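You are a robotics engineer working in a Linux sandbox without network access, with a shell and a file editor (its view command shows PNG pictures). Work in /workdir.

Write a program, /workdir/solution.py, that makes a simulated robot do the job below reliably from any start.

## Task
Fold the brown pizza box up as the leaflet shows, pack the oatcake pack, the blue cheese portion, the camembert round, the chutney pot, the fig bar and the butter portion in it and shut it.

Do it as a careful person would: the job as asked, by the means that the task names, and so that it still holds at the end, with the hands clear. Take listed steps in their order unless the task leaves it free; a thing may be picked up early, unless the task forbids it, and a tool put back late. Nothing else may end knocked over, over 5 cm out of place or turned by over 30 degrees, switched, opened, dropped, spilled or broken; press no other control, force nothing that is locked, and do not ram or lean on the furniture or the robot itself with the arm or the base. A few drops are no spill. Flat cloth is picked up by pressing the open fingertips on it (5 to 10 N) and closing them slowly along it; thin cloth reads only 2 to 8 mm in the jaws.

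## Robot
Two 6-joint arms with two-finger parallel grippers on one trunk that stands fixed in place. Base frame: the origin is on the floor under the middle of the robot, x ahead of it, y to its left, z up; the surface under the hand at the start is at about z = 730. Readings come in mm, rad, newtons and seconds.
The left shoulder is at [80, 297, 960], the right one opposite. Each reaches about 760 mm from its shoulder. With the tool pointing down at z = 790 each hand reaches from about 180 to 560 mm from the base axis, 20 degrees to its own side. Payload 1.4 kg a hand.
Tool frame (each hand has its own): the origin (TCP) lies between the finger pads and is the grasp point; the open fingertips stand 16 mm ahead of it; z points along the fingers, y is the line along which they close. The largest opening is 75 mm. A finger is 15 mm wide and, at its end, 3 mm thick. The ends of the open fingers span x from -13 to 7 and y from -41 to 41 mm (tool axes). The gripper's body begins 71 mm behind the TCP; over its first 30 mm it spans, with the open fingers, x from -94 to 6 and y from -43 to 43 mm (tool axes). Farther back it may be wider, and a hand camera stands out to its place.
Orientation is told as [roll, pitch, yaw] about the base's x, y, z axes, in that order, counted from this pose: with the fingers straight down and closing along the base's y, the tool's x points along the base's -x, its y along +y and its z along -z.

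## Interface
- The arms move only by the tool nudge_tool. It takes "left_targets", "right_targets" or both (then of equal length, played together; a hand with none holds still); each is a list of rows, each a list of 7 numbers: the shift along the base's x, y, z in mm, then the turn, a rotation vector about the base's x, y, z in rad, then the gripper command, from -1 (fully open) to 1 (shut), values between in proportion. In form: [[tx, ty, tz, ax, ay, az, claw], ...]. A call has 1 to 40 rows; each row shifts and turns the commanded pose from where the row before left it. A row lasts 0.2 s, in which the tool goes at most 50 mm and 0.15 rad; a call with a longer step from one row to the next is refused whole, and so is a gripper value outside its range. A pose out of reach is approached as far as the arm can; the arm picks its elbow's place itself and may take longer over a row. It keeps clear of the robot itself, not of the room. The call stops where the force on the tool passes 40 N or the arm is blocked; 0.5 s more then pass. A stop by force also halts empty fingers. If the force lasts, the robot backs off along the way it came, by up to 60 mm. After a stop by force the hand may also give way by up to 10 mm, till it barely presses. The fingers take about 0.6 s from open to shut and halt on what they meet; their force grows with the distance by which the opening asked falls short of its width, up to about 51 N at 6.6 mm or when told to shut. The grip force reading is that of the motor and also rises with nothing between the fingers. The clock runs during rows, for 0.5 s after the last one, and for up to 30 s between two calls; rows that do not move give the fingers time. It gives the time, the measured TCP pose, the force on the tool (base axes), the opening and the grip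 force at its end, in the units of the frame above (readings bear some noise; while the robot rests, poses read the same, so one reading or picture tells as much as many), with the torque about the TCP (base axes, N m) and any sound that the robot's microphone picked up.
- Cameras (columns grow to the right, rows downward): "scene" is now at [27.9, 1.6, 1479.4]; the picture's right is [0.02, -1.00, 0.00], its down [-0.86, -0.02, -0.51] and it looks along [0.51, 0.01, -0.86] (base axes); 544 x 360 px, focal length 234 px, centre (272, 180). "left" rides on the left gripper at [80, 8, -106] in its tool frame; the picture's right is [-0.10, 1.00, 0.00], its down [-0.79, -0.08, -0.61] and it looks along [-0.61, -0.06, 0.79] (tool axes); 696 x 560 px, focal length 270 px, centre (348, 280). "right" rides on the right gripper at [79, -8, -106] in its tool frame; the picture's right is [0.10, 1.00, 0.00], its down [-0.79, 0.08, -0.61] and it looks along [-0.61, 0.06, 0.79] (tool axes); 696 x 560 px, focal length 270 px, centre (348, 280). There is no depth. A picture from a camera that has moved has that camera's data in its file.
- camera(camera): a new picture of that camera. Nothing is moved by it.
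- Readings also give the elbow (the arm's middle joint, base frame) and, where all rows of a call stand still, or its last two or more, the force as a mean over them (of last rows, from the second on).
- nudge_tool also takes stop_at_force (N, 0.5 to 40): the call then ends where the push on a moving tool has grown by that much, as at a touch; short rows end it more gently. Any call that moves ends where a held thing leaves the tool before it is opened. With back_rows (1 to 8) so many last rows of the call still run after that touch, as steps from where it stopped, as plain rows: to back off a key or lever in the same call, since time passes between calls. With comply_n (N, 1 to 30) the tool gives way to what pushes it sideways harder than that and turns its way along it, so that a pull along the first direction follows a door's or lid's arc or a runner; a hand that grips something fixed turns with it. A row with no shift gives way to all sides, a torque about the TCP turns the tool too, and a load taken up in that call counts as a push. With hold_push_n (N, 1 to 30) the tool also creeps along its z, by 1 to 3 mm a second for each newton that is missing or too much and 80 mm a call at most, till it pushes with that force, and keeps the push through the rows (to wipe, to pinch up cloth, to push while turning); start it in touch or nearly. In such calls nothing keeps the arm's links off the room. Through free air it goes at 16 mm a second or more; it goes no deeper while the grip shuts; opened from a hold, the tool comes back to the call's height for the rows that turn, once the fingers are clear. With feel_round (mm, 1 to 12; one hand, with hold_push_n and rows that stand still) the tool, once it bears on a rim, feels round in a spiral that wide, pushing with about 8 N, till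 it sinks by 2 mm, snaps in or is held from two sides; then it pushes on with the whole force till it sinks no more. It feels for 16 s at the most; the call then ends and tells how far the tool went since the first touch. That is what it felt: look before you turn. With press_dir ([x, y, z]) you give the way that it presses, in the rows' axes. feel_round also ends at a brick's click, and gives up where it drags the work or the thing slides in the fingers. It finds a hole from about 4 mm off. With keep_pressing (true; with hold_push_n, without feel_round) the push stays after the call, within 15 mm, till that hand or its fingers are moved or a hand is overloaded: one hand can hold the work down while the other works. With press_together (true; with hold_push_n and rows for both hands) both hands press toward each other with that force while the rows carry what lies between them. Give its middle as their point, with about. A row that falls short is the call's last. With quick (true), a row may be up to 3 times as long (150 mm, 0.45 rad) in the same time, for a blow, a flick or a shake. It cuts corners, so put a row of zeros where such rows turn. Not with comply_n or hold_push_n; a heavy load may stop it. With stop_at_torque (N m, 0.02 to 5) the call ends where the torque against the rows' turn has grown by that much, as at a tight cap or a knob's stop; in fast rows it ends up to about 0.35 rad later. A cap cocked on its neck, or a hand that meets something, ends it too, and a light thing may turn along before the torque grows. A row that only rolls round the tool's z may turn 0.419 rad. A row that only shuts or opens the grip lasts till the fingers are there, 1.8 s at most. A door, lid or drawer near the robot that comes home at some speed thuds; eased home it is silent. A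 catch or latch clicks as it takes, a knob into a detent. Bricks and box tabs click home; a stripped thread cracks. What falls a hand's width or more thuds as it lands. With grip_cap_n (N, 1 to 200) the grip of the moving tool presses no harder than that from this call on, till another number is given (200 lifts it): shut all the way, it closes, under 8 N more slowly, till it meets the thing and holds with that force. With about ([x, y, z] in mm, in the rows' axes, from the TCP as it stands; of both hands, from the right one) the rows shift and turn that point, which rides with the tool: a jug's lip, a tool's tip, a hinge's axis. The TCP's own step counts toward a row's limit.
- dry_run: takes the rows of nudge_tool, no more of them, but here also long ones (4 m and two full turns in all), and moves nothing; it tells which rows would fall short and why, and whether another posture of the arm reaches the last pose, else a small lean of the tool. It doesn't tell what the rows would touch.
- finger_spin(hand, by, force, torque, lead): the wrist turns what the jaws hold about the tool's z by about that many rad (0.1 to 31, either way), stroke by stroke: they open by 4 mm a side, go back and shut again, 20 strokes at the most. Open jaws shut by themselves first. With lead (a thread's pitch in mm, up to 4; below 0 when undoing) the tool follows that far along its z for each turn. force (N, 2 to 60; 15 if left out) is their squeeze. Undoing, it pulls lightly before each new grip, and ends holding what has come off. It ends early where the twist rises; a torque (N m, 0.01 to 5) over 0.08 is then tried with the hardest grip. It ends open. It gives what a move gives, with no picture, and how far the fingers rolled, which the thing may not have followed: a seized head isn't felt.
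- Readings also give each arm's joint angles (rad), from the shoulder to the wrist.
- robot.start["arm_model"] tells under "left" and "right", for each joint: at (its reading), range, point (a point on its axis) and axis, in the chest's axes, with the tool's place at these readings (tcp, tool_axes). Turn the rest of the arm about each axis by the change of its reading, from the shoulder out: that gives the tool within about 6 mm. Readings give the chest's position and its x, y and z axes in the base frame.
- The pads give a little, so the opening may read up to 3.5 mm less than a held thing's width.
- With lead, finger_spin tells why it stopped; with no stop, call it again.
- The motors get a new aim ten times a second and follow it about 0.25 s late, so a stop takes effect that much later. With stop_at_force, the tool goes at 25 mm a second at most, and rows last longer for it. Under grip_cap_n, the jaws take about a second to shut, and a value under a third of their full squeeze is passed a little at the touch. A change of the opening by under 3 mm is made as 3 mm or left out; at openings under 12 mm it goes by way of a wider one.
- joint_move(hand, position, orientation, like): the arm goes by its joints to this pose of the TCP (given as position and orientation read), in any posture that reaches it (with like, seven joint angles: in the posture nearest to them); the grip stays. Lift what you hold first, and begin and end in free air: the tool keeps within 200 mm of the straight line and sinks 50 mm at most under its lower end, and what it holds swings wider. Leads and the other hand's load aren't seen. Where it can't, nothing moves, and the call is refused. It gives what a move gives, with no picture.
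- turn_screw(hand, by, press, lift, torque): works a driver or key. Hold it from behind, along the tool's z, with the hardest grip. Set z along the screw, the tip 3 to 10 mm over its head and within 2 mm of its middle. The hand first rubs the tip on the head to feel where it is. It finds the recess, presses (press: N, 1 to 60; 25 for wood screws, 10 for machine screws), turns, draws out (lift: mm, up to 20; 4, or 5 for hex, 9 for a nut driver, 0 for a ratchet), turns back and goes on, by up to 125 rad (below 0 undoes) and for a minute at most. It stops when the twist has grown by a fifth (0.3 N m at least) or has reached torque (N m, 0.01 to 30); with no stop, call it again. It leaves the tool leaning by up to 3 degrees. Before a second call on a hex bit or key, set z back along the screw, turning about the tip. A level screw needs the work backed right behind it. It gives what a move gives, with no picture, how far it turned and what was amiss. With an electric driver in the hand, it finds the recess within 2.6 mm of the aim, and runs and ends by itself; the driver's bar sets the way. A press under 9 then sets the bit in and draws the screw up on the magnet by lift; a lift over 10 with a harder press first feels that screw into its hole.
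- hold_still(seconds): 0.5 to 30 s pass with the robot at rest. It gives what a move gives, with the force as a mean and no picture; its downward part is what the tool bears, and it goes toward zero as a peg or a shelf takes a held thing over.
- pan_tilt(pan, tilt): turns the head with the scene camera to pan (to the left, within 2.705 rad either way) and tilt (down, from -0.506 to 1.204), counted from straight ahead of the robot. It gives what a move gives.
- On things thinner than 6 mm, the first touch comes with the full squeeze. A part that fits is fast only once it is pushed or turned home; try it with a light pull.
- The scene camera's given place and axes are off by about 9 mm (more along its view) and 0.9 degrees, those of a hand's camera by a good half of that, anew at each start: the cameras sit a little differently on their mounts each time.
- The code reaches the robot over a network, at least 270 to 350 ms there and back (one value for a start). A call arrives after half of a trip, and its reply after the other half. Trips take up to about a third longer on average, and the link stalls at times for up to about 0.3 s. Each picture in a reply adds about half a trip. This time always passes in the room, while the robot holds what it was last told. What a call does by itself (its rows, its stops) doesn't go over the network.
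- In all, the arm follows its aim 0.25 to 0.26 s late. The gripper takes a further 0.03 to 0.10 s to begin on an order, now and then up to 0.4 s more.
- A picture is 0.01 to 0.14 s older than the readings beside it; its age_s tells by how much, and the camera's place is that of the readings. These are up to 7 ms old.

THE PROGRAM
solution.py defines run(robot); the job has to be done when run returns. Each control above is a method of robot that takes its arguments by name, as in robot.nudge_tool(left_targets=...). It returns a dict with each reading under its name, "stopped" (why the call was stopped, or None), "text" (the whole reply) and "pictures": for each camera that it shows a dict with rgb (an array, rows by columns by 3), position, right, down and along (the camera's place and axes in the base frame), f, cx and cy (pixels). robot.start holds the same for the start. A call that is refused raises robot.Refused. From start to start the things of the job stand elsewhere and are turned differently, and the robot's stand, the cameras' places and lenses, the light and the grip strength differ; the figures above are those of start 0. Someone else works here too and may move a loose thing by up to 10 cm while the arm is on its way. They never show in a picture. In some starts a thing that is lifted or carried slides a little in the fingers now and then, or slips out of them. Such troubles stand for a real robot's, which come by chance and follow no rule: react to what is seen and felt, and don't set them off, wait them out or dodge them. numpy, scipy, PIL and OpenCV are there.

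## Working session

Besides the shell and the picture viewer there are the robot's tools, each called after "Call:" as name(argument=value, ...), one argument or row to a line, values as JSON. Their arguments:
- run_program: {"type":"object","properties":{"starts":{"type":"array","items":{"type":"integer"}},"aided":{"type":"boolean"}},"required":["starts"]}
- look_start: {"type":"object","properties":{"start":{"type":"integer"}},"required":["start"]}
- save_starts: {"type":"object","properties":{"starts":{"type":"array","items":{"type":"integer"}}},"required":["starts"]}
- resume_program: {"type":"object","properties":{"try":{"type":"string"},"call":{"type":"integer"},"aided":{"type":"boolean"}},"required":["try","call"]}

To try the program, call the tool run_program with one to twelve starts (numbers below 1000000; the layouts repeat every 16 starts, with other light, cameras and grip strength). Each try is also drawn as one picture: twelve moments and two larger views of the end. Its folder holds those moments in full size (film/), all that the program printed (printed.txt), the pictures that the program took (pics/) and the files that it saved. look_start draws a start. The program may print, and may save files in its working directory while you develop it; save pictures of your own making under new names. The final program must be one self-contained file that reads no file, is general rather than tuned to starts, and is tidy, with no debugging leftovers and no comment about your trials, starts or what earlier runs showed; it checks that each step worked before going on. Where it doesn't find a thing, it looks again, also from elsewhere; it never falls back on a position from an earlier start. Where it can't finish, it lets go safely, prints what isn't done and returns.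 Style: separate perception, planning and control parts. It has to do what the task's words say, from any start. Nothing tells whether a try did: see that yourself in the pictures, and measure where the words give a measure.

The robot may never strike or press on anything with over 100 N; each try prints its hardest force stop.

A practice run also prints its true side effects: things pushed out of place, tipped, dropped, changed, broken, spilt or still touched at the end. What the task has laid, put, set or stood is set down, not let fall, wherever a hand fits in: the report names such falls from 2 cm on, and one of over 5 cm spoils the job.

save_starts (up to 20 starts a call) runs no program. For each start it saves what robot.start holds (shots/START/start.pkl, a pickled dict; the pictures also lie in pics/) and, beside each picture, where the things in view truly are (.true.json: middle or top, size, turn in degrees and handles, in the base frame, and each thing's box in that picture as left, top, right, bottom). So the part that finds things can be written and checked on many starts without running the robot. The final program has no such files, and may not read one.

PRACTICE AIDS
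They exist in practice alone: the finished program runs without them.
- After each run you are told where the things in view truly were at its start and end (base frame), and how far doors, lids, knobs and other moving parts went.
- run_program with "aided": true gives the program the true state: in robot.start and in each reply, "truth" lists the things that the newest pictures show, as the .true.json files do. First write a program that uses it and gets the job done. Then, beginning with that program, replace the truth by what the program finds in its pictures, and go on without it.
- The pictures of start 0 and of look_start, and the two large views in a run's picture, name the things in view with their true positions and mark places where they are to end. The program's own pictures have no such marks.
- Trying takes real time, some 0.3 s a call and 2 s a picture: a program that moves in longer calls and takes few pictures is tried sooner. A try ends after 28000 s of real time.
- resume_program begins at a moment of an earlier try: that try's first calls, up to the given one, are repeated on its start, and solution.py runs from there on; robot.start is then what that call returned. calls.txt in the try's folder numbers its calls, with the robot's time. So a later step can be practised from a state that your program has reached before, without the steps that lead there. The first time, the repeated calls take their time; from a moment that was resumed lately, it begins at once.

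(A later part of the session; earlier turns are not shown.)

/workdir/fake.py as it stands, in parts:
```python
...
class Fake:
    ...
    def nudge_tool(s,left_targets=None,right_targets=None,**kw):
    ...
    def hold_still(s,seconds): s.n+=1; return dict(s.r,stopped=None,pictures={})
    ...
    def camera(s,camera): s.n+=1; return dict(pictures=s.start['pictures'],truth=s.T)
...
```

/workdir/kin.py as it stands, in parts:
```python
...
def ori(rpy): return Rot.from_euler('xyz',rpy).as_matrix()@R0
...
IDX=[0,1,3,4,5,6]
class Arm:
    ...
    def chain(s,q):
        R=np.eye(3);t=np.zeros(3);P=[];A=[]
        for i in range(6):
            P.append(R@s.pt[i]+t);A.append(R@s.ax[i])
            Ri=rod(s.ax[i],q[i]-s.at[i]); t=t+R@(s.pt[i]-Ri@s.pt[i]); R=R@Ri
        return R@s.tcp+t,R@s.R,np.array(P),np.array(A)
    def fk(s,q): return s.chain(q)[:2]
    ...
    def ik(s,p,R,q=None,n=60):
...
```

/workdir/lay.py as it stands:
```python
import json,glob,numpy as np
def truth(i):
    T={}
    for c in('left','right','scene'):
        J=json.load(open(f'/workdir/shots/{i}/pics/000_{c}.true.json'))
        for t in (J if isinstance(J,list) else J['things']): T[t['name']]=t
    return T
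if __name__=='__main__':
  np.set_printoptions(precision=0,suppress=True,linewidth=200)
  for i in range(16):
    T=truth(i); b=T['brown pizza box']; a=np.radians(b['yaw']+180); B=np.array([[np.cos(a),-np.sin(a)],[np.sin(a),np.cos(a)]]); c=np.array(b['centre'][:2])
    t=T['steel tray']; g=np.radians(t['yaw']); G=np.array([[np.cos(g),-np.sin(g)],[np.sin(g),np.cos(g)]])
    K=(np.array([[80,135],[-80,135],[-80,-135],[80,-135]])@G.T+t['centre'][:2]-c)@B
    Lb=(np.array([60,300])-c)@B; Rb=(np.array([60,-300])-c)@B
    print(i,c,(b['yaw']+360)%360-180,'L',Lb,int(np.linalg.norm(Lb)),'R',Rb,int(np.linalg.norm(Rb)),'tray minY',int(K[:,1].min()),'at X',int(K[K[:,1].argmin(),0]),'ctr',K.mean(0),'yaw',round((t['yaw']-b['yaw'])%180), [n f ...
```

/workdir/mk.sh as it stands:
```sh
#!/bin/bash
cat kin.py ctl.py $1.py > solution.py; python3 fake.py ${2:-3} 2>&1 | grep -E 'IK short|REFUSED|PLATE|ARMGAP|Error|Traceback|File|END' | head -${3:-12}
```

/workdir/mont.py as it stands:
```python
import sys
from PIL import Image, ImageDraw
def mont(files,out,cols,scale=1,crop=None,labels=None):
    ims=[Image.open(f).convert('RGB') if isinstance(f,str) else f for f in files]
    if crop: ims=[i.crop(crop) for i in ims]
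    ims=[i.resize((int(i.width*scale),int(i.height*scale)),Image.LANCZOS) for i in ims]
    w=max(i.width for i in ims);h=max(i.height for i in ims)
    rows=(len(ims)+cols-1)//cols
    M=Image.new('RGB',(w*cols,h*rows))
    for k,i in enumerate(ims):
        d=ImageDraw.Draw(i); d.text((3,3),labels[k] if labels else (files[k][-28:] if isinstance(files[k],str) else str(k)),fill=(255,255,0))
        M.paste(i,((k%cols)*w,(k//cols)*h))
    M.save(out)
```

```bash
cd /workdir
cat > ctl2.py <<'E'
FRIC=np.array([0.0048,0.017,0.012,0.013,0.012,0.010])
KP=np.array([80,80,80,10,10,10.])
FLEX=np.radians([.2,.03,.11,.4,.32,.3])
d=np.radians
np.set_printoptions(precision=1,suppress=True,linewidth=170)
def grav(A,q):
    p,R,P,X=A.chain(q); M=[((P[1]+P[2])/2,1.4,2),((P[2]+P[3])/2,1.0,3),((P[3]+P[4])/2,.45,4),(P[5],.4,5),(p+R@[-30,0,-80],.75,6)]
    return np.array([sum(-9.81*m*((c-P[j])[1]*X[j][0]-(c-P[j])[0]*X[j][1]) for c,m,k in M if k>j)/1000 for j in range(6)])
def toolR(z,y):
    z=np.array(z,float); z/=np.linalg.norm(z); y=np.array(y,float); y-=z*(y@z); y/=np.linalg.norm(y)
    return np.c_[np.cross(y,z),y,z]
def tipoff(side,w): return np.array([0,side*w/2,16.])
class Hand:
    def __init__(s,st,name):
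        s.name=name; s.arm=Arm(st,name); s.off=np.zeros(6); s.tau=np.zeros(6); s.read(st)
        s.cp,s.cR=s.arm.fk(s.qm); s.cp,s.cR=np.array(st[name+'_position']),ori(st[name+'_orientation']); s.cq=s.qm.copy(); s.goal=s.q.copy(); s.lead=np.zeros(6); s.u=s.qm.copy()
        s.w=75.; s.sq=0.; s.f=np.zeros(3); s.load=0.; s.side=0; s.m=np.zeros(3)
    def setoff(s,off): s.goal=s.goal+off-s.off; s.off=np.array(off)
    def read(s,r):
        h=s.name; s.qm,_=s.arm.ik(np.array(r[h+'_position']),ori(r[h+'_orientation']),np.array(r[h+'_joint angles'])[IDX])
        s.q=s.qm+s.off+FLEX*(grav(s.arm,s.qm)-s.tau); s.p,s.R=s.arm.fk(s.q)
        s.width=r[h+'_gripper_width']; s.force=np.array(r[h+'_ft_force']); s.mom=np.array(r[h+'_moment']); s.grip=r[h+'_gripper_force']
    def claw(s): return float(np.clip(1-2*(s.w-s.sq)/75.,-1,1))
    def row(s,q):
        s.goal=q.copy(); p,R,P,A=s.arm.chain(q); s.tau=np.cross(A,p+R@tipoff(s.load,s.w)-P)@s.f/1000+A@s.m
        u=q-s.off-FLEX*grav(s.arm,q)+s.tau*(FLEX+1/KP)
        s.lead=np.clip(s.lead+4*(u-s.u),-FRIC,FRIC); s.u=u
        s.cq=np.clip(u+s.lead,s.arm.rng[:,0]+0.01,s.arm.rng[:,1]-0.01); p,R=s.arm.fk(s.cq)
        step=np.r_[p-s.cp,Rot.from_matrix(R@s.cR.T).as_rotvec()]; s.cp,s.cR=p,R
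        n=int(max(np.linalg.norm(step[:3])/49,np.linalg.norm(step[3:])/.148))+1
        return [[*map(float,step/n),s.claw()]]*n
    def to(s,p,R,w=None,f=(0,0,0),side=0,load=None,sq=0.,speed=120.,turn=.55,m=(0,0,0)):
        w0,f0,l0,s0,m0=s.w,s.f,s.load,s.sq,s.m; w=w0 if w is None else w; f=np.array(f,float); m=np.array(m,float); load=side if load is None else load; s.side=side
        p0,Ra=s.arm.fk(s.goal); p0=p0+Ra@tipoff(side,w0); rv=Rot.from_matrix(R@Ra.T).as_rotvec(); p=np.array(p,float); rows=[]
        n=int(max(np.linalg.norm(p-p0)/(speed*.2),np.linalg.norm(rv)/(turn*.2),np.linalg.norm(f-f0)/4,abs(w-w0)/(speed*.2)))+1
        for k in np.arange(1,n+1)/n:
            s.w,s.f,s.load,s.sq,s.m=w0+(w-w0)*k,f0+(f-f0)*k,l0+(load-l0)*k,sq,m0+(m-m0)*k; Rk=Rot.from_rotvec(rv*k).as_matrix()@Ra
            q,e=s.arm.ik(p0+(p-p0)*k-Rk@tipoff(side,s.w),Rk,s.goal); rows+=s.row(q)
        if e>1: print('IK short',s.name,p,round(e,1))
        return rows
    def still(s,n): return [[0.]*6+[s.claw()]]*n
STATE=('cp','cR','cq','goal','lead','u','w','sq','f','load','side','m','tau','off')
class Ctl:
    def __init__(s,robot,resume=None):
        s.states={}; s.robot=robot; st=robot.start; s.H={h:Hand(st,h) for h in('left','right')}; s.L=s.H['left']; s.Rt=s.H['right']; s.last=st; s.n=0; s.log=[]; s.moves=[]; s.fake=type(robot).__name__=='Fake'; s.T={}; s.note(st)
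        import atexit; atexit.register(s.save)
        if resume and not s.fake:
            import glob; D=glob.glob(f'/workdir/runs/{resume[0]}*')[0]; s.n=resume[1]; s.states={k:v for k,v in pickle.load(open(D+'/states.pkl','rb')).items() if k<=s.n}
            for h,H in s.H.items(): H.__dict__.update(s.states[max(s.states)][h]); H.read(st)
    def note(s,r):
        s.new=set()
        for t in r.get('truth') or []: s.T[t['name'].replace('brown pizza ','')]=t; s.new.add(t['name'].replace('brown pizza ',''))
    def send(s,right=None,left=None,**kw):
        rows={h:v for h,v in(('right',right),('left',left)) if v}; n=max(len(v) for v in rows.values())
        for h in rows: rows[h]=rows[h]+s.H[h].still(n-len(rows[h]))
        for k in range(0,n,40):
            r=s.robot.nudge_tool(**{h+'_targets':v[k:k+40] for h,v in rows.items()},**kw); s.n+=1; s.take(r)
            if r['stopped']: print('STOP',r['stopped']); break
        s.moves.append({h:(H.cq.copy(),H.qm.copy(),H.force,H.mom,H.f,H.lead.copy()) for h,H in s.H.items()})
        s.states[s.n]={h:{k:getattr(H,k) for k in STATE} for h,H in s.H.items()}
        return r
    def wait(s,t): s.take(s.robot.hold_still(seconds=t)); s.n+=1
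    def take(s,r):
        s.last=r; s.note(r)
        for H in s.H.values(): H.read(r)
        for k,v in r.items():
            if k not in ('stopped','text','time_s','chest position','chest axes','head pan, tilt','truth','pictures') and not k.startswith(('left_','right_')) and 'joints allow' not in k: print('EXTRA',s.n,k,v); assert 'out of reach' not in k
    def pic(s,cam='right'):
        r=s.robot.camera(camera=cam); s.n+=1; P=dict(r['pictures'][cam]); P['cam']=cam; P['truth']=r.get('truth'); P['n']=s.n; s.note(r)
        P['hands']={h:(H.qm.copy(),H.tau.copy(),H.width) for h,H in s.H.items()}; s.log.append(P); return P
    def say(s,tag='',h='right'):
        H=s.H[h]; g,Rg=H.arm.fk(H.goal); t=H.p+H.R@tipoff(H.side,H.width); f=lambda v:' '.join(f'{x:.0f}' for x in v)
        ang=' '.join(f"{n[4:].replace('right ','n').replace('left ','f').replace('front','F').replace('back','B').replace(' ','')}={t['now']:.0f}" for n,t in s.T.items() if n in s.new and abs(t.get('now',0))>=.8); b=s.T['box']
        print(s.n,tag,f"tip({f((t-s.c)@s.B)}) e({f((t-g-Rg@tipoff(H.side,H.w))@s.B)}) r({f(np.degrees(Rot.from_matrix(H.R@Rg.T).as_rotvec())@s.B*10)}) F({f(H.force@s.B)}) M({f(H.mom@s.B*100)}) w{H.width:.0f} g{H.grip:.0f} | {ang} [{f(b['centre'][:2])} {b['yaw']%360-180:.0f} t{b['tilt']}]")
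    def save(s):
        for n in('states','log','moves'): pickle.dump(getattr(s,n),open(n+'.pkl','wb'))
    def frame(s,c,yaw): s.B=Rot.from_euler('z',np.radians(yaw)).as_matrix(); s.c=np.array([c[0],c[1],730.])
    def reframe(s):
        if s.fake and hasattr(s,'c'): return
        b=s.T['box']; s.frame(b['centre'],b['yaw']+180.)
    def W(s,*p): return s.c+s.B@np.array(p,float)
def drag(C,goal,at=(0,-60)):
    R=ori(d([0,0,0])); W=C.W; H=C.Rt; p=W(*at,3)
    C.send(H.to(p+[0,0,50],R,75,speed=200)); C.send(H.to(p+[0,0,5],R,speed=80)+H.to(p,R,f=[0,0,-8]))
    for k in range(4):
        C.reframe(); e=np.r_[goal-C.c[:2],0]
        if np.linalg.norm(e)<4: break
        p=p+e; C.send(H.to(p,R,f=3.5*e/np.linalg.norm(e)+[0,0,-8],speed=60))
        if C.fake: C.c=C.c+e
    C.send(H.to(p,R)+H.to(p+[0,0,60],R)); C.reframe(); C.say('dragged')
OFF3={'right':d([1.29,-0.25,0.22,-2.35,1.88,0.6]),'left':d([0.34,2.02,-3.61,2.23,2.49,-2.04])}
E
sed -i 's/cat kin.py ctl.py/cat kin.py ctl2.py/' mk.sh
cat > e17.py <<'E'
def run(robot):
    C=Ctl(robot); H=C.Rt; H.setoff(OFF3['right']); C.reframe(); W=C.W
    drag(C,np.array([364,-160.])); C.send(H.to(W(60,-20,80),ori(d([0,0,60])),speed=200)); C.pic()
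    def RR(t): return toolR(C.B@[np.sin(d(t)),0,-np.cos(d(t))],-C.B@[1,0,0])
    a=20.; N=24; x=94-a; y=-10; F=[0,0,-N]
    C.send(H.to(W(x,y,30),RR(-3),75,side=1)+H.to(W(x,y,8),RR(-3),side=1,speed=50)); C.say('hover')
    C.send(H.to(W(x,y,3),RR(-3),f=F,side=1,load=.2)); C.say('press'); C.pic()
    C.send(H.to(W(x,y,3),RR(-3),68,f=F,side=1,load=.2,sq=10)+H.still(2),grip_cap_n=13); C.say('closed'); C.pic()
    for ph in(8,20,35,50):
        a=H.width-49 if ph==8 else a
        th=ph+np.degrees(np.arcsin(a*np.sin(d(ph))/49)); w=49*np.cos(d(th-ph))+a*np.cos(d(ph))
        C.send(H.to(W(94-a,y,3),RR(ph),w,f=F,side=1,sq=8,turn=.35)); C.say(f'ph{ph} th{th:.0f} w{w:.0f}'); C.pic()
    C.send(H.to(W(94-a,y,3),RR(ph),75,f=[0,0,-4],side=1),grip_cap_n=200); C.say('open')
    C.send(H.to(W(94-a,y,50),RR(ph),side=1)+H.to(W(60,y,70),RR(0),side=1)); C.say('up'); C.pic()
E
./mk.sh e17 3
```

```text
END 22 27.6
```

```bash
cd /workdir; ls; cat e17.py; cat ctl2.py; cat kin.py; cat mk.sh; cat fake.py
```

```text
an21.py
cal.py
cal2.py
cal3.pkl
ctl.py
ctl2.py
e1.py
e10.py
e11.py
e12.py
e13.py
e14.py
e15.py
e16.py
e17.py
e2.py
e3.py
e4.py
e5.py
e6.py
e7.py
e8.py
e9.py
fake.py
fitc.py
kin.py
lay.py
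mk.sh
mont.py
pics
reach.py
rect.py
runs
shots
show.py
solution.py
start0
v
def run(robot):
    C=Ctl(robot); H=C.Rt; H.setoff(OFF3['right']); C.reframe(); W=C.W
    drag(C,np.array([364,-160.])); C.send(H.to(W(60,-20,80),ori(d([0,0,60])),speed=200)); C.pic()
    def RR(t): return toolR(C.B@[np.sin(d(t)),0,-np.cos(d(t))],-C.B@[1,0,0])
    a=20.; N=24; x=94-a; y=-10; F=[0,0,-N]
    C.send(H.to(W(x,y,30),RR(-3),75,side=1)+H.to(W(x,y,8),RR(-3),side=1,speed=50)); C.say('hover')
    C.send(H.to(W(x,y,3),RR(-3),f=F,side=1,load=.2)); C.say('press'); C.pic()
    C.send(H.to(W(x,y,3),RR(-3),68,f=F,side=1,load=.2,sq=10)+H.still(2),grip_cap_n=13); C.say('closed'); C.pic()
    for ph in(8,20,35,50):
        a=H.width-49 if ph==8 else a
        th=ph+np.degrees(np.arcsin(a*np.sin(d(ph))/49)); w=49*np.cos(d(th-ph))+a*np.cos(d(ph))
        C.send(H.to(W(94-a,y,3),RR(ph),w,f=F,side=1,sq=8,turn=.35)); C.say(f'ph{ph} th{th:.0f} w{w:.0f}'); C.pic()
    C.send(H.to(W(94-a,y,3),RR(ph),75,f=[0,0,-4],side=1),grip_cap_n=200); C.say('open')
    C.send(H.to(W(94-a,y,50),RR(ph),side=1)+H.to(W(60,y,70),RR(0),side=1)); C.say('up'); C.pic()
FRIC=np.array([0.0048,0.017,0.012,0.013,0.012,0.010])
KP=np.array([80,80,80,10,10,10.])
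FLEX=np.radians([.2,.03,.11,.4,.32,.3])
d=np.radians
np.set_printoptions(precision=1,suppress=True,linewidth=170)
def grav(A,q):
    p,R,P,X=A.chain(q); M=[((P[1]+P[2])/2,1.4,2),((P[2]+P[3])/2,1.0,3),((P[3]+P[4])/2,.45,4),(P[5],.4,5),(p+R@[-30,0,-80],.75,6)]
    return np.array([sum(-9.81*m*((c-P[j])[1]*X[j][0]-(c-P[j])[0]*X[j][1]) for c,m,k in M if k>j)/1000 for j in range(6)])
def toolR(z,y):
    z=np.array(z,float); z/=np.linalg.norm(z); y=np.array(y,float); y-=z*(y@z); y/=np.linalg.norm(y)
    return np.c_[np.cross(y,z),y,z]
def tipoff(side,w): return np.array([0,side*w/2,16.])
class Hand:
    def __init__(s,st,name):
        s.name=name; s.arm=Arm(st,name); s.off=np.zeros(6); s.tau=np.zeros(6); s.read(st)
        s.cp,s.cR=s.arm.fk(s.qm); s.cp,s.cR=np.array(st[name+'_position']),ori(st[name+'_orientation']); s.cq=s.qm.copy(); s.goal=s.q.copy(); s.lead=np.zeros(6); s.u=s.qm.copy()
        s.w=75.; s.sq=0.; s.f=np.zeros(3); s.load=0.; s.side=0; s.m=np.zeros(3)
    def setoff(s,off): s.goal=s.goal+off-s.off; s.off=np.array(off)
    def read(s,r):
        h=s.name; s.qm,_=s.arm.ik(np.array(r[h+'_position']),ori(r[h+'_orientation']),np.array(r[h+'_joint angles'])[IDX])
        s.q=s.qm+s.off+FLEX*(grav(s.arm,s.qm)-s.tau); s.p,s.R=s.arm.fk(s.q)
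        s.width=r[h+'_gripper_width']; s.force=np.array(r[h+'_ft_force']); s.mom=np.array(r[h+'_moment']); s.grip=r[h+'_gripper_force']
    def claw(s): return float(np.clip(1-2*(s.w-s.sq)/75.,-1,1))
    def row(s,q):
        s.goal=q.copy(); p,R,P,A=s.arm.chain(q); s.tau=np.cross(A,p+R@tipoff(s.load,s.w)-P)@s.f/1000+A@s.m
        u=q-s.off-FLEX*grav(s.arm,q)+s.tau*(FLEX+1/KP)
        s.lead=np.clip(s.lead+4*(u-s.u),-FRIC,FRIC); s.u=u
        s.cq=np.clip(u+s.lead,s.arm.rng[:,0]+0.01,s.arm.rng[:,1]-0.01); p,R=s.arm.fk(s.cq)
        step=np.r_[p-s.cp,Rot.from_matrix(R@s.cR.T).as_rotvec()]; s.cp,s.cR=p,R
        n=int(max(np.linalg.norm(step[:3])/49,np.linalg.norm(step[3:])/.148))+1
        return [[*map(float,step/n),s.claw()]]*n
    def to(s,p,R,w=None,f=(0,0,0),side=0,load=None,sq=0.,speed=120.,turn=.55,m=(0,0,0)):
        w0,f0,l0,s0,m0=s.w,s.f,s.load,s.sq,s.m; w=w0 if w is None else w; f=np.array(f,float); m=np.array(m,float); load=side if load is None else load; s.side=side
        p0,Ra=s.arm.fk(s.goal); p0=p0+Ra@tipoff(side,w0); rv=Rot.from_matrix(R@Ra.T).as_rotvec(); p=np.array(p,float); rows=[]
        n=int(max(np.linalg.norm(p-p0)/(speed*.2),np.linalg.norm(rv)/(turn*.2),np.linalg.norm(f-f0)/4,abs(w-w0)/(speed*.2)))+1
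        for k in np.arange(1,n+1)/n:
            s.w,s.f,s.load,s.sq,s.m=w0+(w-w0)*k,f0+(f-f0)*k,l0+(load-l0)*k,sq,m0+(m-m0)*k; Rk=Rot.from_rotvec(rv*k).as_matrix()@Ra
            q,e=s.arm.ik(p0+(p-p0)*k-Rk@tipoff(side,s.w),Rk,s.goal); rows+=s.row(q)
        if e>1: print('IK short',s.name,p,round(e,1))
        return rows
    def still(s,n): return [[0.]*6+[s.claw()]]*n
STATE=('cp','cR','cq','goal','lead','u','w','sq','f','load','side','m','tau','off')
class Ctl:
    def __init__(s,robot,resume=None):
        s.states={}; s.robot=robot; st=robot.start; s.H={h:Hand(st,h) for h in('left','right')}; s.L=s.H['left']; s.Rt=s.H['right']; s.last=st; s.n=0; s.log=[]; s.moves=[]; s.fake=type(robot).__name__=='Fake'; s.T={}; s.note(st)
        import atexit; atexit.register(s.save)
        if resume and not s.fake:
            import glob; D=glob.glob(f'/workdir/runs/{resume[0]}*')[0]; s.n=resume[1]; s.states={k:v for k,v in pickle.load(open(D+'/states.pkl','rb')).items() if k<=s.n}
            for h,H in s.H.items(): H.__dict__.update(s.states[max(s.states)][h]); H.read(st)
    def note(s,r):
        s.new=set()
        for t in r.get('truth') or []: s.T[t['name'].replace('brown pizza ','')]=t; s.new.add(t['name'].replace('brown pizza ',''))
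    def send(s,right=None,left=None,**kw):
        rows={h:v for h,v in(('right',right),('left',left)) if v}; n=max(len(v) for v in rows.values())
        for h in rows: rows[h]=rows[h]+s.H[h].still(n-len(rows[h]))
        for k in range(0,n,40):
            r=s.robot.nudge_tool(**{h+'_targets':v[k:k+40] for h,v in rows.items()},**kw); s.n+=1; s.take(r)
            if r['stopped']: print('STOP',r['stopped']); break
        s.moves.append({h:(H.cq.copy(),H.qm.copy(),H.force,H.mom,H.f,H.lead.copy()) for h,H in s.H.items()})
        s.states[s.n]={h:{k:getattr(H,k) for k in STATE} for h,H in s.H.items()}
        return r
    def wait(s,t): s.take(s.robot.hold_still(seconds=t)); s.n+=1
    def take(s,r):
        s.last=r; s.note(r)
        for H in s.H.values(): H.read(r)
        for k,v in r.items():
            if k not in ('stopped','text','time_s','chest position','chest axes','head pan, tilt','truth','pictures') and not k.startswith(('left_','right_')) and 'joints allow' not in k: print('EXTRA',s.n,k,v); assert 'out of reach' not in k
    def pic(s,cam='right'):
        r=s.robot.camera(camera=cam); s.n+=1; P=dict(r['pictures'][cam]); P['cam']=cam; P['truth']=r.get('truth'); P['n']=s.n; s.note(r)
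        P['hands']={h:(H.qm.copy(),H.tau.copy(),H.width) for h,H in s.H.items()}; s.log.append(P); return P
    def say(s,tag='',h='right'):
        H=s.H[h]; g,Rg=H.arm.fk(H.goal); t=H.p+H.R@tipoff(H.side,H.width); f=lambda v:' '.join(f'{x:.0f}' for x in v)
        ang=' '.join(f"{n[4:].replace('right ','n').replace('left ','f').replace('front','F').replace('back','B').replace(' ','')}={t['now']:.0f}" for n,t in s.T.items() if n in s.new and abs(t.get('now',0))>=.8); b=s.T['box']
        print(s.n,tag,f"tip({f((t-s.c)@s.B)}) e({f((t-g-Rg@tipoff(H.side,H.w))@s.B)}) r({f(np.degrees(Rot.from_matrix(H.R@Rg.T).as_rotvec())@s.B*10)}) F({f(H.force@s.B)}) M({f(H.mom@s.B*100)}) w{H.width:.0f} g{H.grip:.0f} | {ang} [{f(b['centre'][:2])} {b['yaw']%360-180:.0f} t{b['tilt']}]")
    def save(s):
        for n in('states','log','moves'): pickle.dump(getattr(s,n),open(n+'.pkl','wb'))
    def frame(s,c,yaw): s.B=Rot.from_euler('z',np.radians(yaw)).as_matrix(); s.c=np.array([c[0],c[1],730.])
    def reframe(s):
        if s.fake and hasattr(s,'c'): return
        b=s.T['box']; s.frame(b['centre'],b['yaw']+180.)
    def W(s,*p): return s.c+s.B@np.array(p,float)
def drag(C,goal,at=(0,-60)):
    R=ori(d([0,0,0])); W=C.W; H=C.Rt; p=W(*at,3)
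    C.send(H.to(p+[0,0,50],R,75,speed=200)); C.send(H.to(p+[0,0,5],R,speed=80)+H.to(p,R,f=[0,0,-8]))
    for k in range(4):
        C.reframe(); e=np.r_[goal-C.c[:2],0]
        if np.linalg.norm(e)<4: break
        p=p+e; C.send(H.to(p,R,f=3.5*e/np.linalg.norm(e)+[0,0,-8],speed=60))
        if C.fake: C.c=C.c+e
    C.send(H.to(p,R)+H.to(p+[0,0,60],R)); C.reframe(); C.say('dragged')
OFF3={'right':d([1.29,-0.25,0.22,-2.35,1.88,0.6]),'left':d([0.34,2.02,-3.61,2.23,2.49,-2.04])}
import numpy as np, pickle
from scipy.spatial.transform import Rotation as Rot
R0=np.diag([-1.,1.,-1.])
def ori(rpy): return Rot.from_euler('xyz',rpy).as_matrix()@R0
def rpy(R): return Rot.from_matrix(R@R0).as_euler('xyz')
def rod(a,t):
    K=np.array([[0,-a[2],a[1]],[a[2],0,-a[0]],[-a[1],a[0],0]])
    return np.eye(3)+np.sin(t)*K+(1-np.cos(t))*K@K
IDX=[0,1,3,4,5,6]
class Arm:
    def __init__(s,st,h):
        m=st['arm_model'][h]; c=np.array(st['chest position'])
        s.at=np.array(m['at'])[IDX]; s.rng=np.array(m['range'])[IDX]
        s.pt=np.array(m['point'])[IDX]+c; s.ax=np.array(m['axis'])[IDX]; s.ax/=np.linalg.norm(s.ax,axis=1)[:,None]
        s.tcp=np.array(m['tcp'])+c; s.R=Rot.from_matrix(np.array(m['tool_axes']).T).as_matrix()
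    def chain(s,q):
        R=np.eye(3);t=np.zeros(3);P=[];A=[]
        for i in range(6):
            P.append(R@s.pt[i]+t);A.append(R@s.ax[i])
            Ri=rod(s.ax[i],q[i]-s.at[i]); t=t+R@(s.pt[i]-Ri@s.pt[i]); R=R@Ri
        return R@s.tcp+t,R@s.R,np.array(P),np.array(A)
    def fk(s,q): return s.chain(q)[:2]
    def jac(s,q):
        p,R,P,A=s.chain(q); return np.vstack([np.cross(A,p-P).T,A.T])
    def ik(s,p,R,q=None,n=60):
        q=np.array(s.at if q is None else q,float)
        W=np.array([1,1,1,150,150,150.])
        for _ in range(n):
            pc,Rc,P,A=s.chain(q)
            e=np.r_[p-pc,Rot.from_matrix(R@Rc.T).as_rotvec()]*W
            if np.linalg.norm(e)<0.02: break
            J=np.vstack([np.cross(A,pc-P).T,A.T])*W[:,None]
            d=np.linalg.solve(J.T@J+25*np.eye(6),J.T@e); d*=min(1,0.4/np.abs(d).max())
            q=np.clip(q+d,s.rng[:,0],s.rng[:,1])
        return q,np.linalg.norm(e)
def spheres(A,q,w=75):
    p,R,P,X=A.chain(q); S=[]
    for t in np.linspace(0,1,6): S.append([*(P[1]+(P[2]-P[1])*t),45]); S.append([*(P[2]+(P[3]-P[2])*t),45-8*t])
    S.append([*P[3],48]); c=P[5]+X[5]*((P[4]-P[5])@X[5]); u=(P[4]-c)/np.linalg.norm(P[4]-c)
    S+= [[*c,38],[*(c+u*45),38],[*((c+P[3])/2+u*40),38]]
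    for x,y,z,r in [(-44,0,-125,34),(-44,0,-90,34),(-70,-35,-87,25),(-70,35,-87,25),(-15,-35,-87,25),(-15,35,-87,25),(92,0,-118,24),(45,0,-130,14),(0,0,-135,14)]+[(x,s*(w/2+t),z,r) for s in(-1,1) for x,z,r,t in[(0,8,9,0),(-8,-12,16,2),(-20,-40,26,5),(-60,-60,20,12),(-15,-60,20,12)]]:
        S.append([*(p+R@[x,y,z]),r])
    return np.array(S)
def gap(a,b): return (np.linalg.norm(a[:,None,:3]-b[None,:,:3],axis=2)-a[:,None,3]-b[None,:,3]).min()
def start(i): return pickle.load(open(f'/workdir/shots/{i}/start.pkl','rb'))
#!/bin/bash
cat kin.py ctl2.py $1.py > solution.py; python3 fake.py ${2:-3} 2>&1 | grep -E 'IK short|REFUSED|PLATE|ARMGAP|Error|Traceback|File|END' | head -${3:-12}
"""ideal kinematic stand-in for the robot: catches crashes and unreachable poses"""
import sys,runpy,os,numpy as np
from kin import *
from lay import truth
class Fake:
    class Refused(Exception): pass
    def __init__(s,i):
        s.start=start(i); s.T=list(truth(i).values()); s.start['truth']=s.T; s.r={k:v for k,v in s.start.items() if k!='pictures'}
        s.A={h:Arm(s.start,h) for h in('left','right')}; s.p={h:np.array(s.r[h+'_position']) for h in s.A}; s.R={h:ori(s.r[h+'_orientation']) for h in s.A}; s.q={h:np.array(s.r[h+'_joint angles'])[IDX] for h in s.A}; s.t=0; s.n=0
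    def nudge_tool(s,left_targets=None,right_targets=None,**kw):
        s.n+=1
        for h,rows in(('left',left_targets),('right',right_targets)):
            if rows is None: continue
            assert 1<=len(rows)<=40
            for r in rows:
                if np.linalg.norm(r[:3])>50 or np.linalg.norm(r[3:6])>.15 or abs(r[6])>1: print('REFUSED',s.n,h,np.round(r,2))
                s.p[h]=s.p[h]+r[:3]; s.R[h]=Rot.from_rotvec(r[3:6]).as_matrix()@s.R[h]; s.q[h],e=s.A[h].ik(s.p[h],s.R[h],s.q[h])
                P=s.A[h].chain(s.q[h])[2]
                if min(P[3][0],P[4][0])<165 and min(P[3][2],P[4][2])<945: print('PLATE',s.n,h,P[3].round(),P[4].round())
            n=len(rows); s.r[h+'_position']=list(s.p[h]); s.r[h+'_orientation']=list(rpy(s.R[h])); s.r[h+'_joint angles']=list(np.insert(s.q[h],2,0)); s.r[h+'_gripper_width']=(1-rows[-1][6])*37.5
        g=gap(*[spheres(s.A[h],s.q[h],s.r[h+'_gripper_width']) for h in s.A])
        if g<15: print('ARMGAP',s.n,round(g))
        s.t+=n*.2+.8; s.r['time_s']=s.t
        return dict(s.r,stopped=None,pictures={})
    def hold_still(s,seconds): s.n+=1; return dict(s.r,stopped=None,pictures={})
    def pan_tilt(s,**k): s.n+=1; return dict(s.r,stopped=None,pictures=s.start['pictures'])
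    def camera(s,camera): s.n+=1; return dict(pictures=s.start['pictures'],truth=s.T)
if __name__=='__main__':
    os.makedirs('/tmp/fake',exist_ok=True); os.chdir('/tmp/fake'); F=Fake(int(sys.argv[1])); runpy.run_path('/workdir/solution.py')['run'](F); print('END',F.n,F.t)
```

```bash
cd /workdir; ./mk.sh e17 3; ls start0/pics; ls runs
```

```text
END 22 27.6
000_left.json
000_left.png
000_right.json
000_right.png
000_scene.json
000_scene.png
002_start0
003_start3
004_start3
005_start3
006_start3
007_start3
008_start3
009_start3
010_start3
011_start3
012_start3
013_start3
014_start3
015_start3
016_start4
017_start4
018_start4
019_start4
020_start4
021_start3
```

View /workdir/start0/pics/000_scene.png

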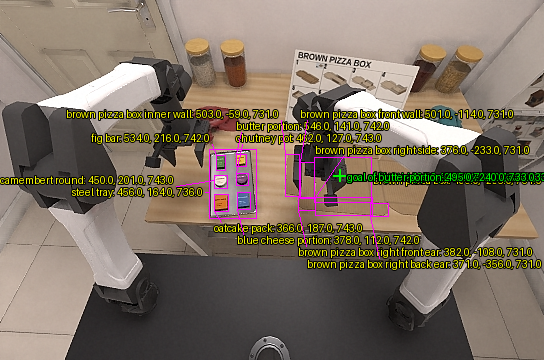

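Call:
run_program(
  starts=[3],
  aided=true,
)

```text
start 3: the program ran to its end; ended at 36 s after 24 calls; force stops 0; side effects: none; picture: runs/022_start3/film.png
truly, at the start (base frame, mm): brown pizza box middle [419.0, -136.0, 731.0], turned -179.0 degrees; oatcake pack middle [337.0, 185.0, 743.0], turned -85.0 degrees; brown pizza box inside top [419.0, -138.0, 733.0], turned -179.0 degrees; blue cheese portion middle [343.0, 109.0, 742.0], turned -85.0 degrees; camembert round middle [422.0, 192.0, 743.0], turned -85.0 degrees; chutney pot middle [428.0, 117.0, 743.0], turned -85.0 degrees; fig bar middle [506.0, 200.0, 742.0], turned -85.0 degrees; butter portion middle [513.0, 124.0, 742.0], turned -85.0 degrees; brown pizza box right front ear middle [297.0, -14.0, 731.0], turned to -0.0 degrees (shut 90.0, open 0.0); brown pizza box right side middle [300.0, -139.0, 731.0], turned to 0.0 degrees (shut 90.0, open 0.0); brown pizza box front wall middle [415.0, -12.0, 731.0], turned to -0.0 degrees (shut 90.0, open 0.0); brown pizza box wall top middle [415.0, 15.0, 731.0], turned to -0.0 degrees (shut 90.0, open 0.0); brown pizza box inner wall middle [414.0, 43.0, 731.0], turned to 0.0 degrees (shut 90.0, open 0.0); brown pizza box right back ear middle [303.0, -262.0, 731.0], turned to 0.0 degrees (shut 90.0, open 0.0); steel tray middle [425.0, 154.0, 736.0], turned -85.0 degrees; brown pizza box left front ear middle [534.0, -8.0, 731.0], turned to -0.0 degrees (shut 90.0, open 0.0)
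truly, at the end (base frame, mm): brown pizza box middle [367.0, -157.0, 731.0], turned -177.0 degrees; oatcake pack middle [337.0, 185.0, 743.0], turned -85.0 degrees; brown pizza box inside top [367.0, -159.0, 733.0], turned -177.0 degrees; blue cheese portion middle [343.0, 109.0, 742.0], turned -85.0 degrees; camembert round middle [422.0, 192.0, 743.0], turned -85.0 degrees; chutney pot middle [428.0, 117.0, 743.0], turned -85.0 degrees; fig bar middle [506.0, 200.0, 742.0], turned -85.0 degrees; butter portion middle [513.0, 124.0, 742.0], turned -85.0 degrees; brown pizza box left side middle [486.0, -152.0, 732.0], turned to 0.1 degrees (shut 90.0, open 0.0); brown pizza box left front ear middle [480.0, -27.0, 732.0], turned to 0.2 degrees (shut 90.0, open 0.0); pizza box leaflet middle [717.0, -280.0, 863.0], turned -85.0 degrees; brown pizza box left back ear middle [491.0, -275.0, 732.0], turned to 0.2 degrees (shut 90.0, open 0.0); brown pizza box front wall middle [362.0, -34.0, 732.0], turned to 0.1 degrees (shut 90.0, open 0.0); steel tray middle [425.0, 154.0, 736.0], turned -85.0 degrees; brown pizza box wall top middle [360.0, -6.0, 732.0], turned to 0.0 degrees (shut 90.0, open 0.0); brown pizza box inner wall middle [359.0, 21.0, 732.0], turned to 0.0 degrees (shut 90.0, open 0.0)
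truly, parts that move: brown pizza box right front ear turns from 90 (shut) to 0 (open) degrees: -0 at the start, -0 to -0 on the way, -0 at the end; brown pizza box right side turns from 90 (shut) to 0 (open) degrees: 0 at the start, 0 to 0.1 on the way, 0.1 at the end; brown pizza box front wall turns from 90 (shut) to 0 (open) degrees: -0 at the start, -0 to 0.1 on the way, 0.1 at the end; brown pizza box wall top turns from 90 (shut) to 0 (open) degrees: -0 at the start, -0 to -0 on the way, 0 at the end; brown pizza box inner wall turns from 90 (shut) to 0 (open) degrees: 0 at the start, 0 to 0 on the way, 0 at the end; brown pizza box right back ear turns from 90 (shut) to 0 (open) degrees: 0 at the start, 0 to 0.2 on the way, 0.2 at the end; brown pizza box left front ear turns from 90 (shut) to 0 (open) degrees: -0 at the start, -0 to 0.2 on the way, 0.2 at the end; brown pizza box back wall turns from 90 (shut) to 0 (open) degrees: -0 at the start, -0 to 0.1 on the way, -0 at the end
6 dragged tip(-18 -75 63) e(5 2 -0) r(3 -6 -5) F(-0 0 -3) M(-4 -7 -3) w75 g0 |  [365 -158 3 t0]
9 hover tip(74 -10 10) e(0 0 2) r(1 -2 -2) F(1 -1 3) M(-7 3 -5) w75 g0 |  [365 -158 3 t0]
10 press tip(74 -9 -0) e(0 1 -3) r(0 -4 1) F(-2 -1 25) M(-1 -96 8) w74 g0 |  [365 -158 3 t0]
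12 closed tip(77 -8 0) e(3 2 -3) r(3 -10 2) F(5 2 22) M(-25 70 -3) w70 g9 |  [366 -158 3 t0]
14 ph8 th11 w69 tip(78 -8 1) e(4 2 -2) r(8 -4 1) F(1 -1 20) M(3 55 10) w62 g0 |  [366 -158 3 t0]
16 ph20 th28 w68 tip(76 -9 1) e(3 1 -2) r(8 4 2) F(1 -0 21) M(-6 45 18) w58 g0 |  [366 -158 3 t0]
18 ph35 th49 w64 tip(76 -10 3) e(3 0 -0) r(9 3 3) F(5 -1 19) M(1 29 17) w58 g0 |  [366 -158 3 t0]
EXTRA 20 stops so far 1
EXTRA 20 stopped in row 4 (right hand) the arm was blocked (hand on something outside); the commanded pose is now the measured one
STOP stopped in row 4 (right hand): the arm was blocked (hand on something outside); the commanded pose is now the measured one
20 ph50 th69 w60 tip(83 -8 10) e(10 2 7) r(14 -14 -3) F(2 -0 3) M(2 -3 -7) w51 g0 |  [367 -158 3 t0]
EXTRA 22 stops so far 1
22 open tip(196 35 79) e(123 45 76) r(66 -248 -3) F(-4 -1 4) M(3 14 5) w75 g0 |  [367 -157 3 t0]
EXTRA 23 stops so far 1
23 up tip(197 37 148) e(137 47 78) r(40 -308 -49) F(-8 -4 -1) M(-5 -12 4) w75 g0 |  [367 -157 3 t0]
```

```bash
cd /workdir; cat show.py; python3 show.py 022 right 0.6; ls runs/022_start3 runs/022_start3/film; cat runs/022_start3/calls.txt | cut -c1-200
```

```text
import sys,glob
from mont import *
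run=glob.glob(f'/workdir/runs/{sys.argv[1]}*')[0]; F=sorted(f for f in glob.glob(run+'/pics/*.png') if not f.split('/')[-1].startswith('000'))
if len(sys.argv)<3: print([f.split('/')[-1][:-4] for f in F]); sys.exit()
sel=F if sys.argv[2]=='all' else [f for f in F if sys.argv[2] in f.split('/')[-1]] if sys.argv[2][0].isalpha() else [f for v in sys.argv[2].split(',') for f in F if int(f.split('/')[-1].split('_')[0])==int(v)]
sc=float(sys.argv[3]) if len(sys.argv)>3 else .7
crop=eval(sys.argv[4]) if len(sys.argv)>4 else None
ims=[Image.open(f).convert('RGB').rotate(0 if 'scene' in f else 180) for f in sel]
w=(crop[2]-crop[0] if crop else max(i.width for i in ims))*sc
mont(ims,'/workdir/v/m.png',min(len(ims),int(1700//w)),sc,crop=crop,labels=[f.split('/')[-1][:-4] for f in sel])
runs/022_start3:
calls.txt
film
film.png
log.pkl
moves.pkl
pics
printed.txt
solution.py
states.pkl

runs/022_start3/film:
00_0s.png
01_6s.png
02_6s.png
03_13s.png
04_19s.png
05_19s.png
06_25s.png
07_25s.png
08_30s.png
09_35s.png
10_35s.png
11_36s.png
1 1.9 s nudge_tool
2 4.0 s nudge_tool
3 6.1 s nudge_tool
4 7.3 s nudge_tool
5 8.4 s nudge_tool
6 10.4 s nudge_tool
7 13.3 s nudge_tool
8 13.7 s camera
9 16.5 s nudge_tool
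10 18.8 s nudge_tool
11 19.1 s camera
12 20.7 s nudge_tool
13 21.1 s camera
14 23.2 s nudge_tool
15 23.6 s camera
16 25.2 s nudge_tool
17 25.5 s camera
18 27.4 s nudge_tool
19 27.7 s camera
20 30.0 s nudge_tool
21 30.4 s camera
22 32.6 s nudge_tool
23 35.5 s nudge_tool
24 35.8 s camera
```

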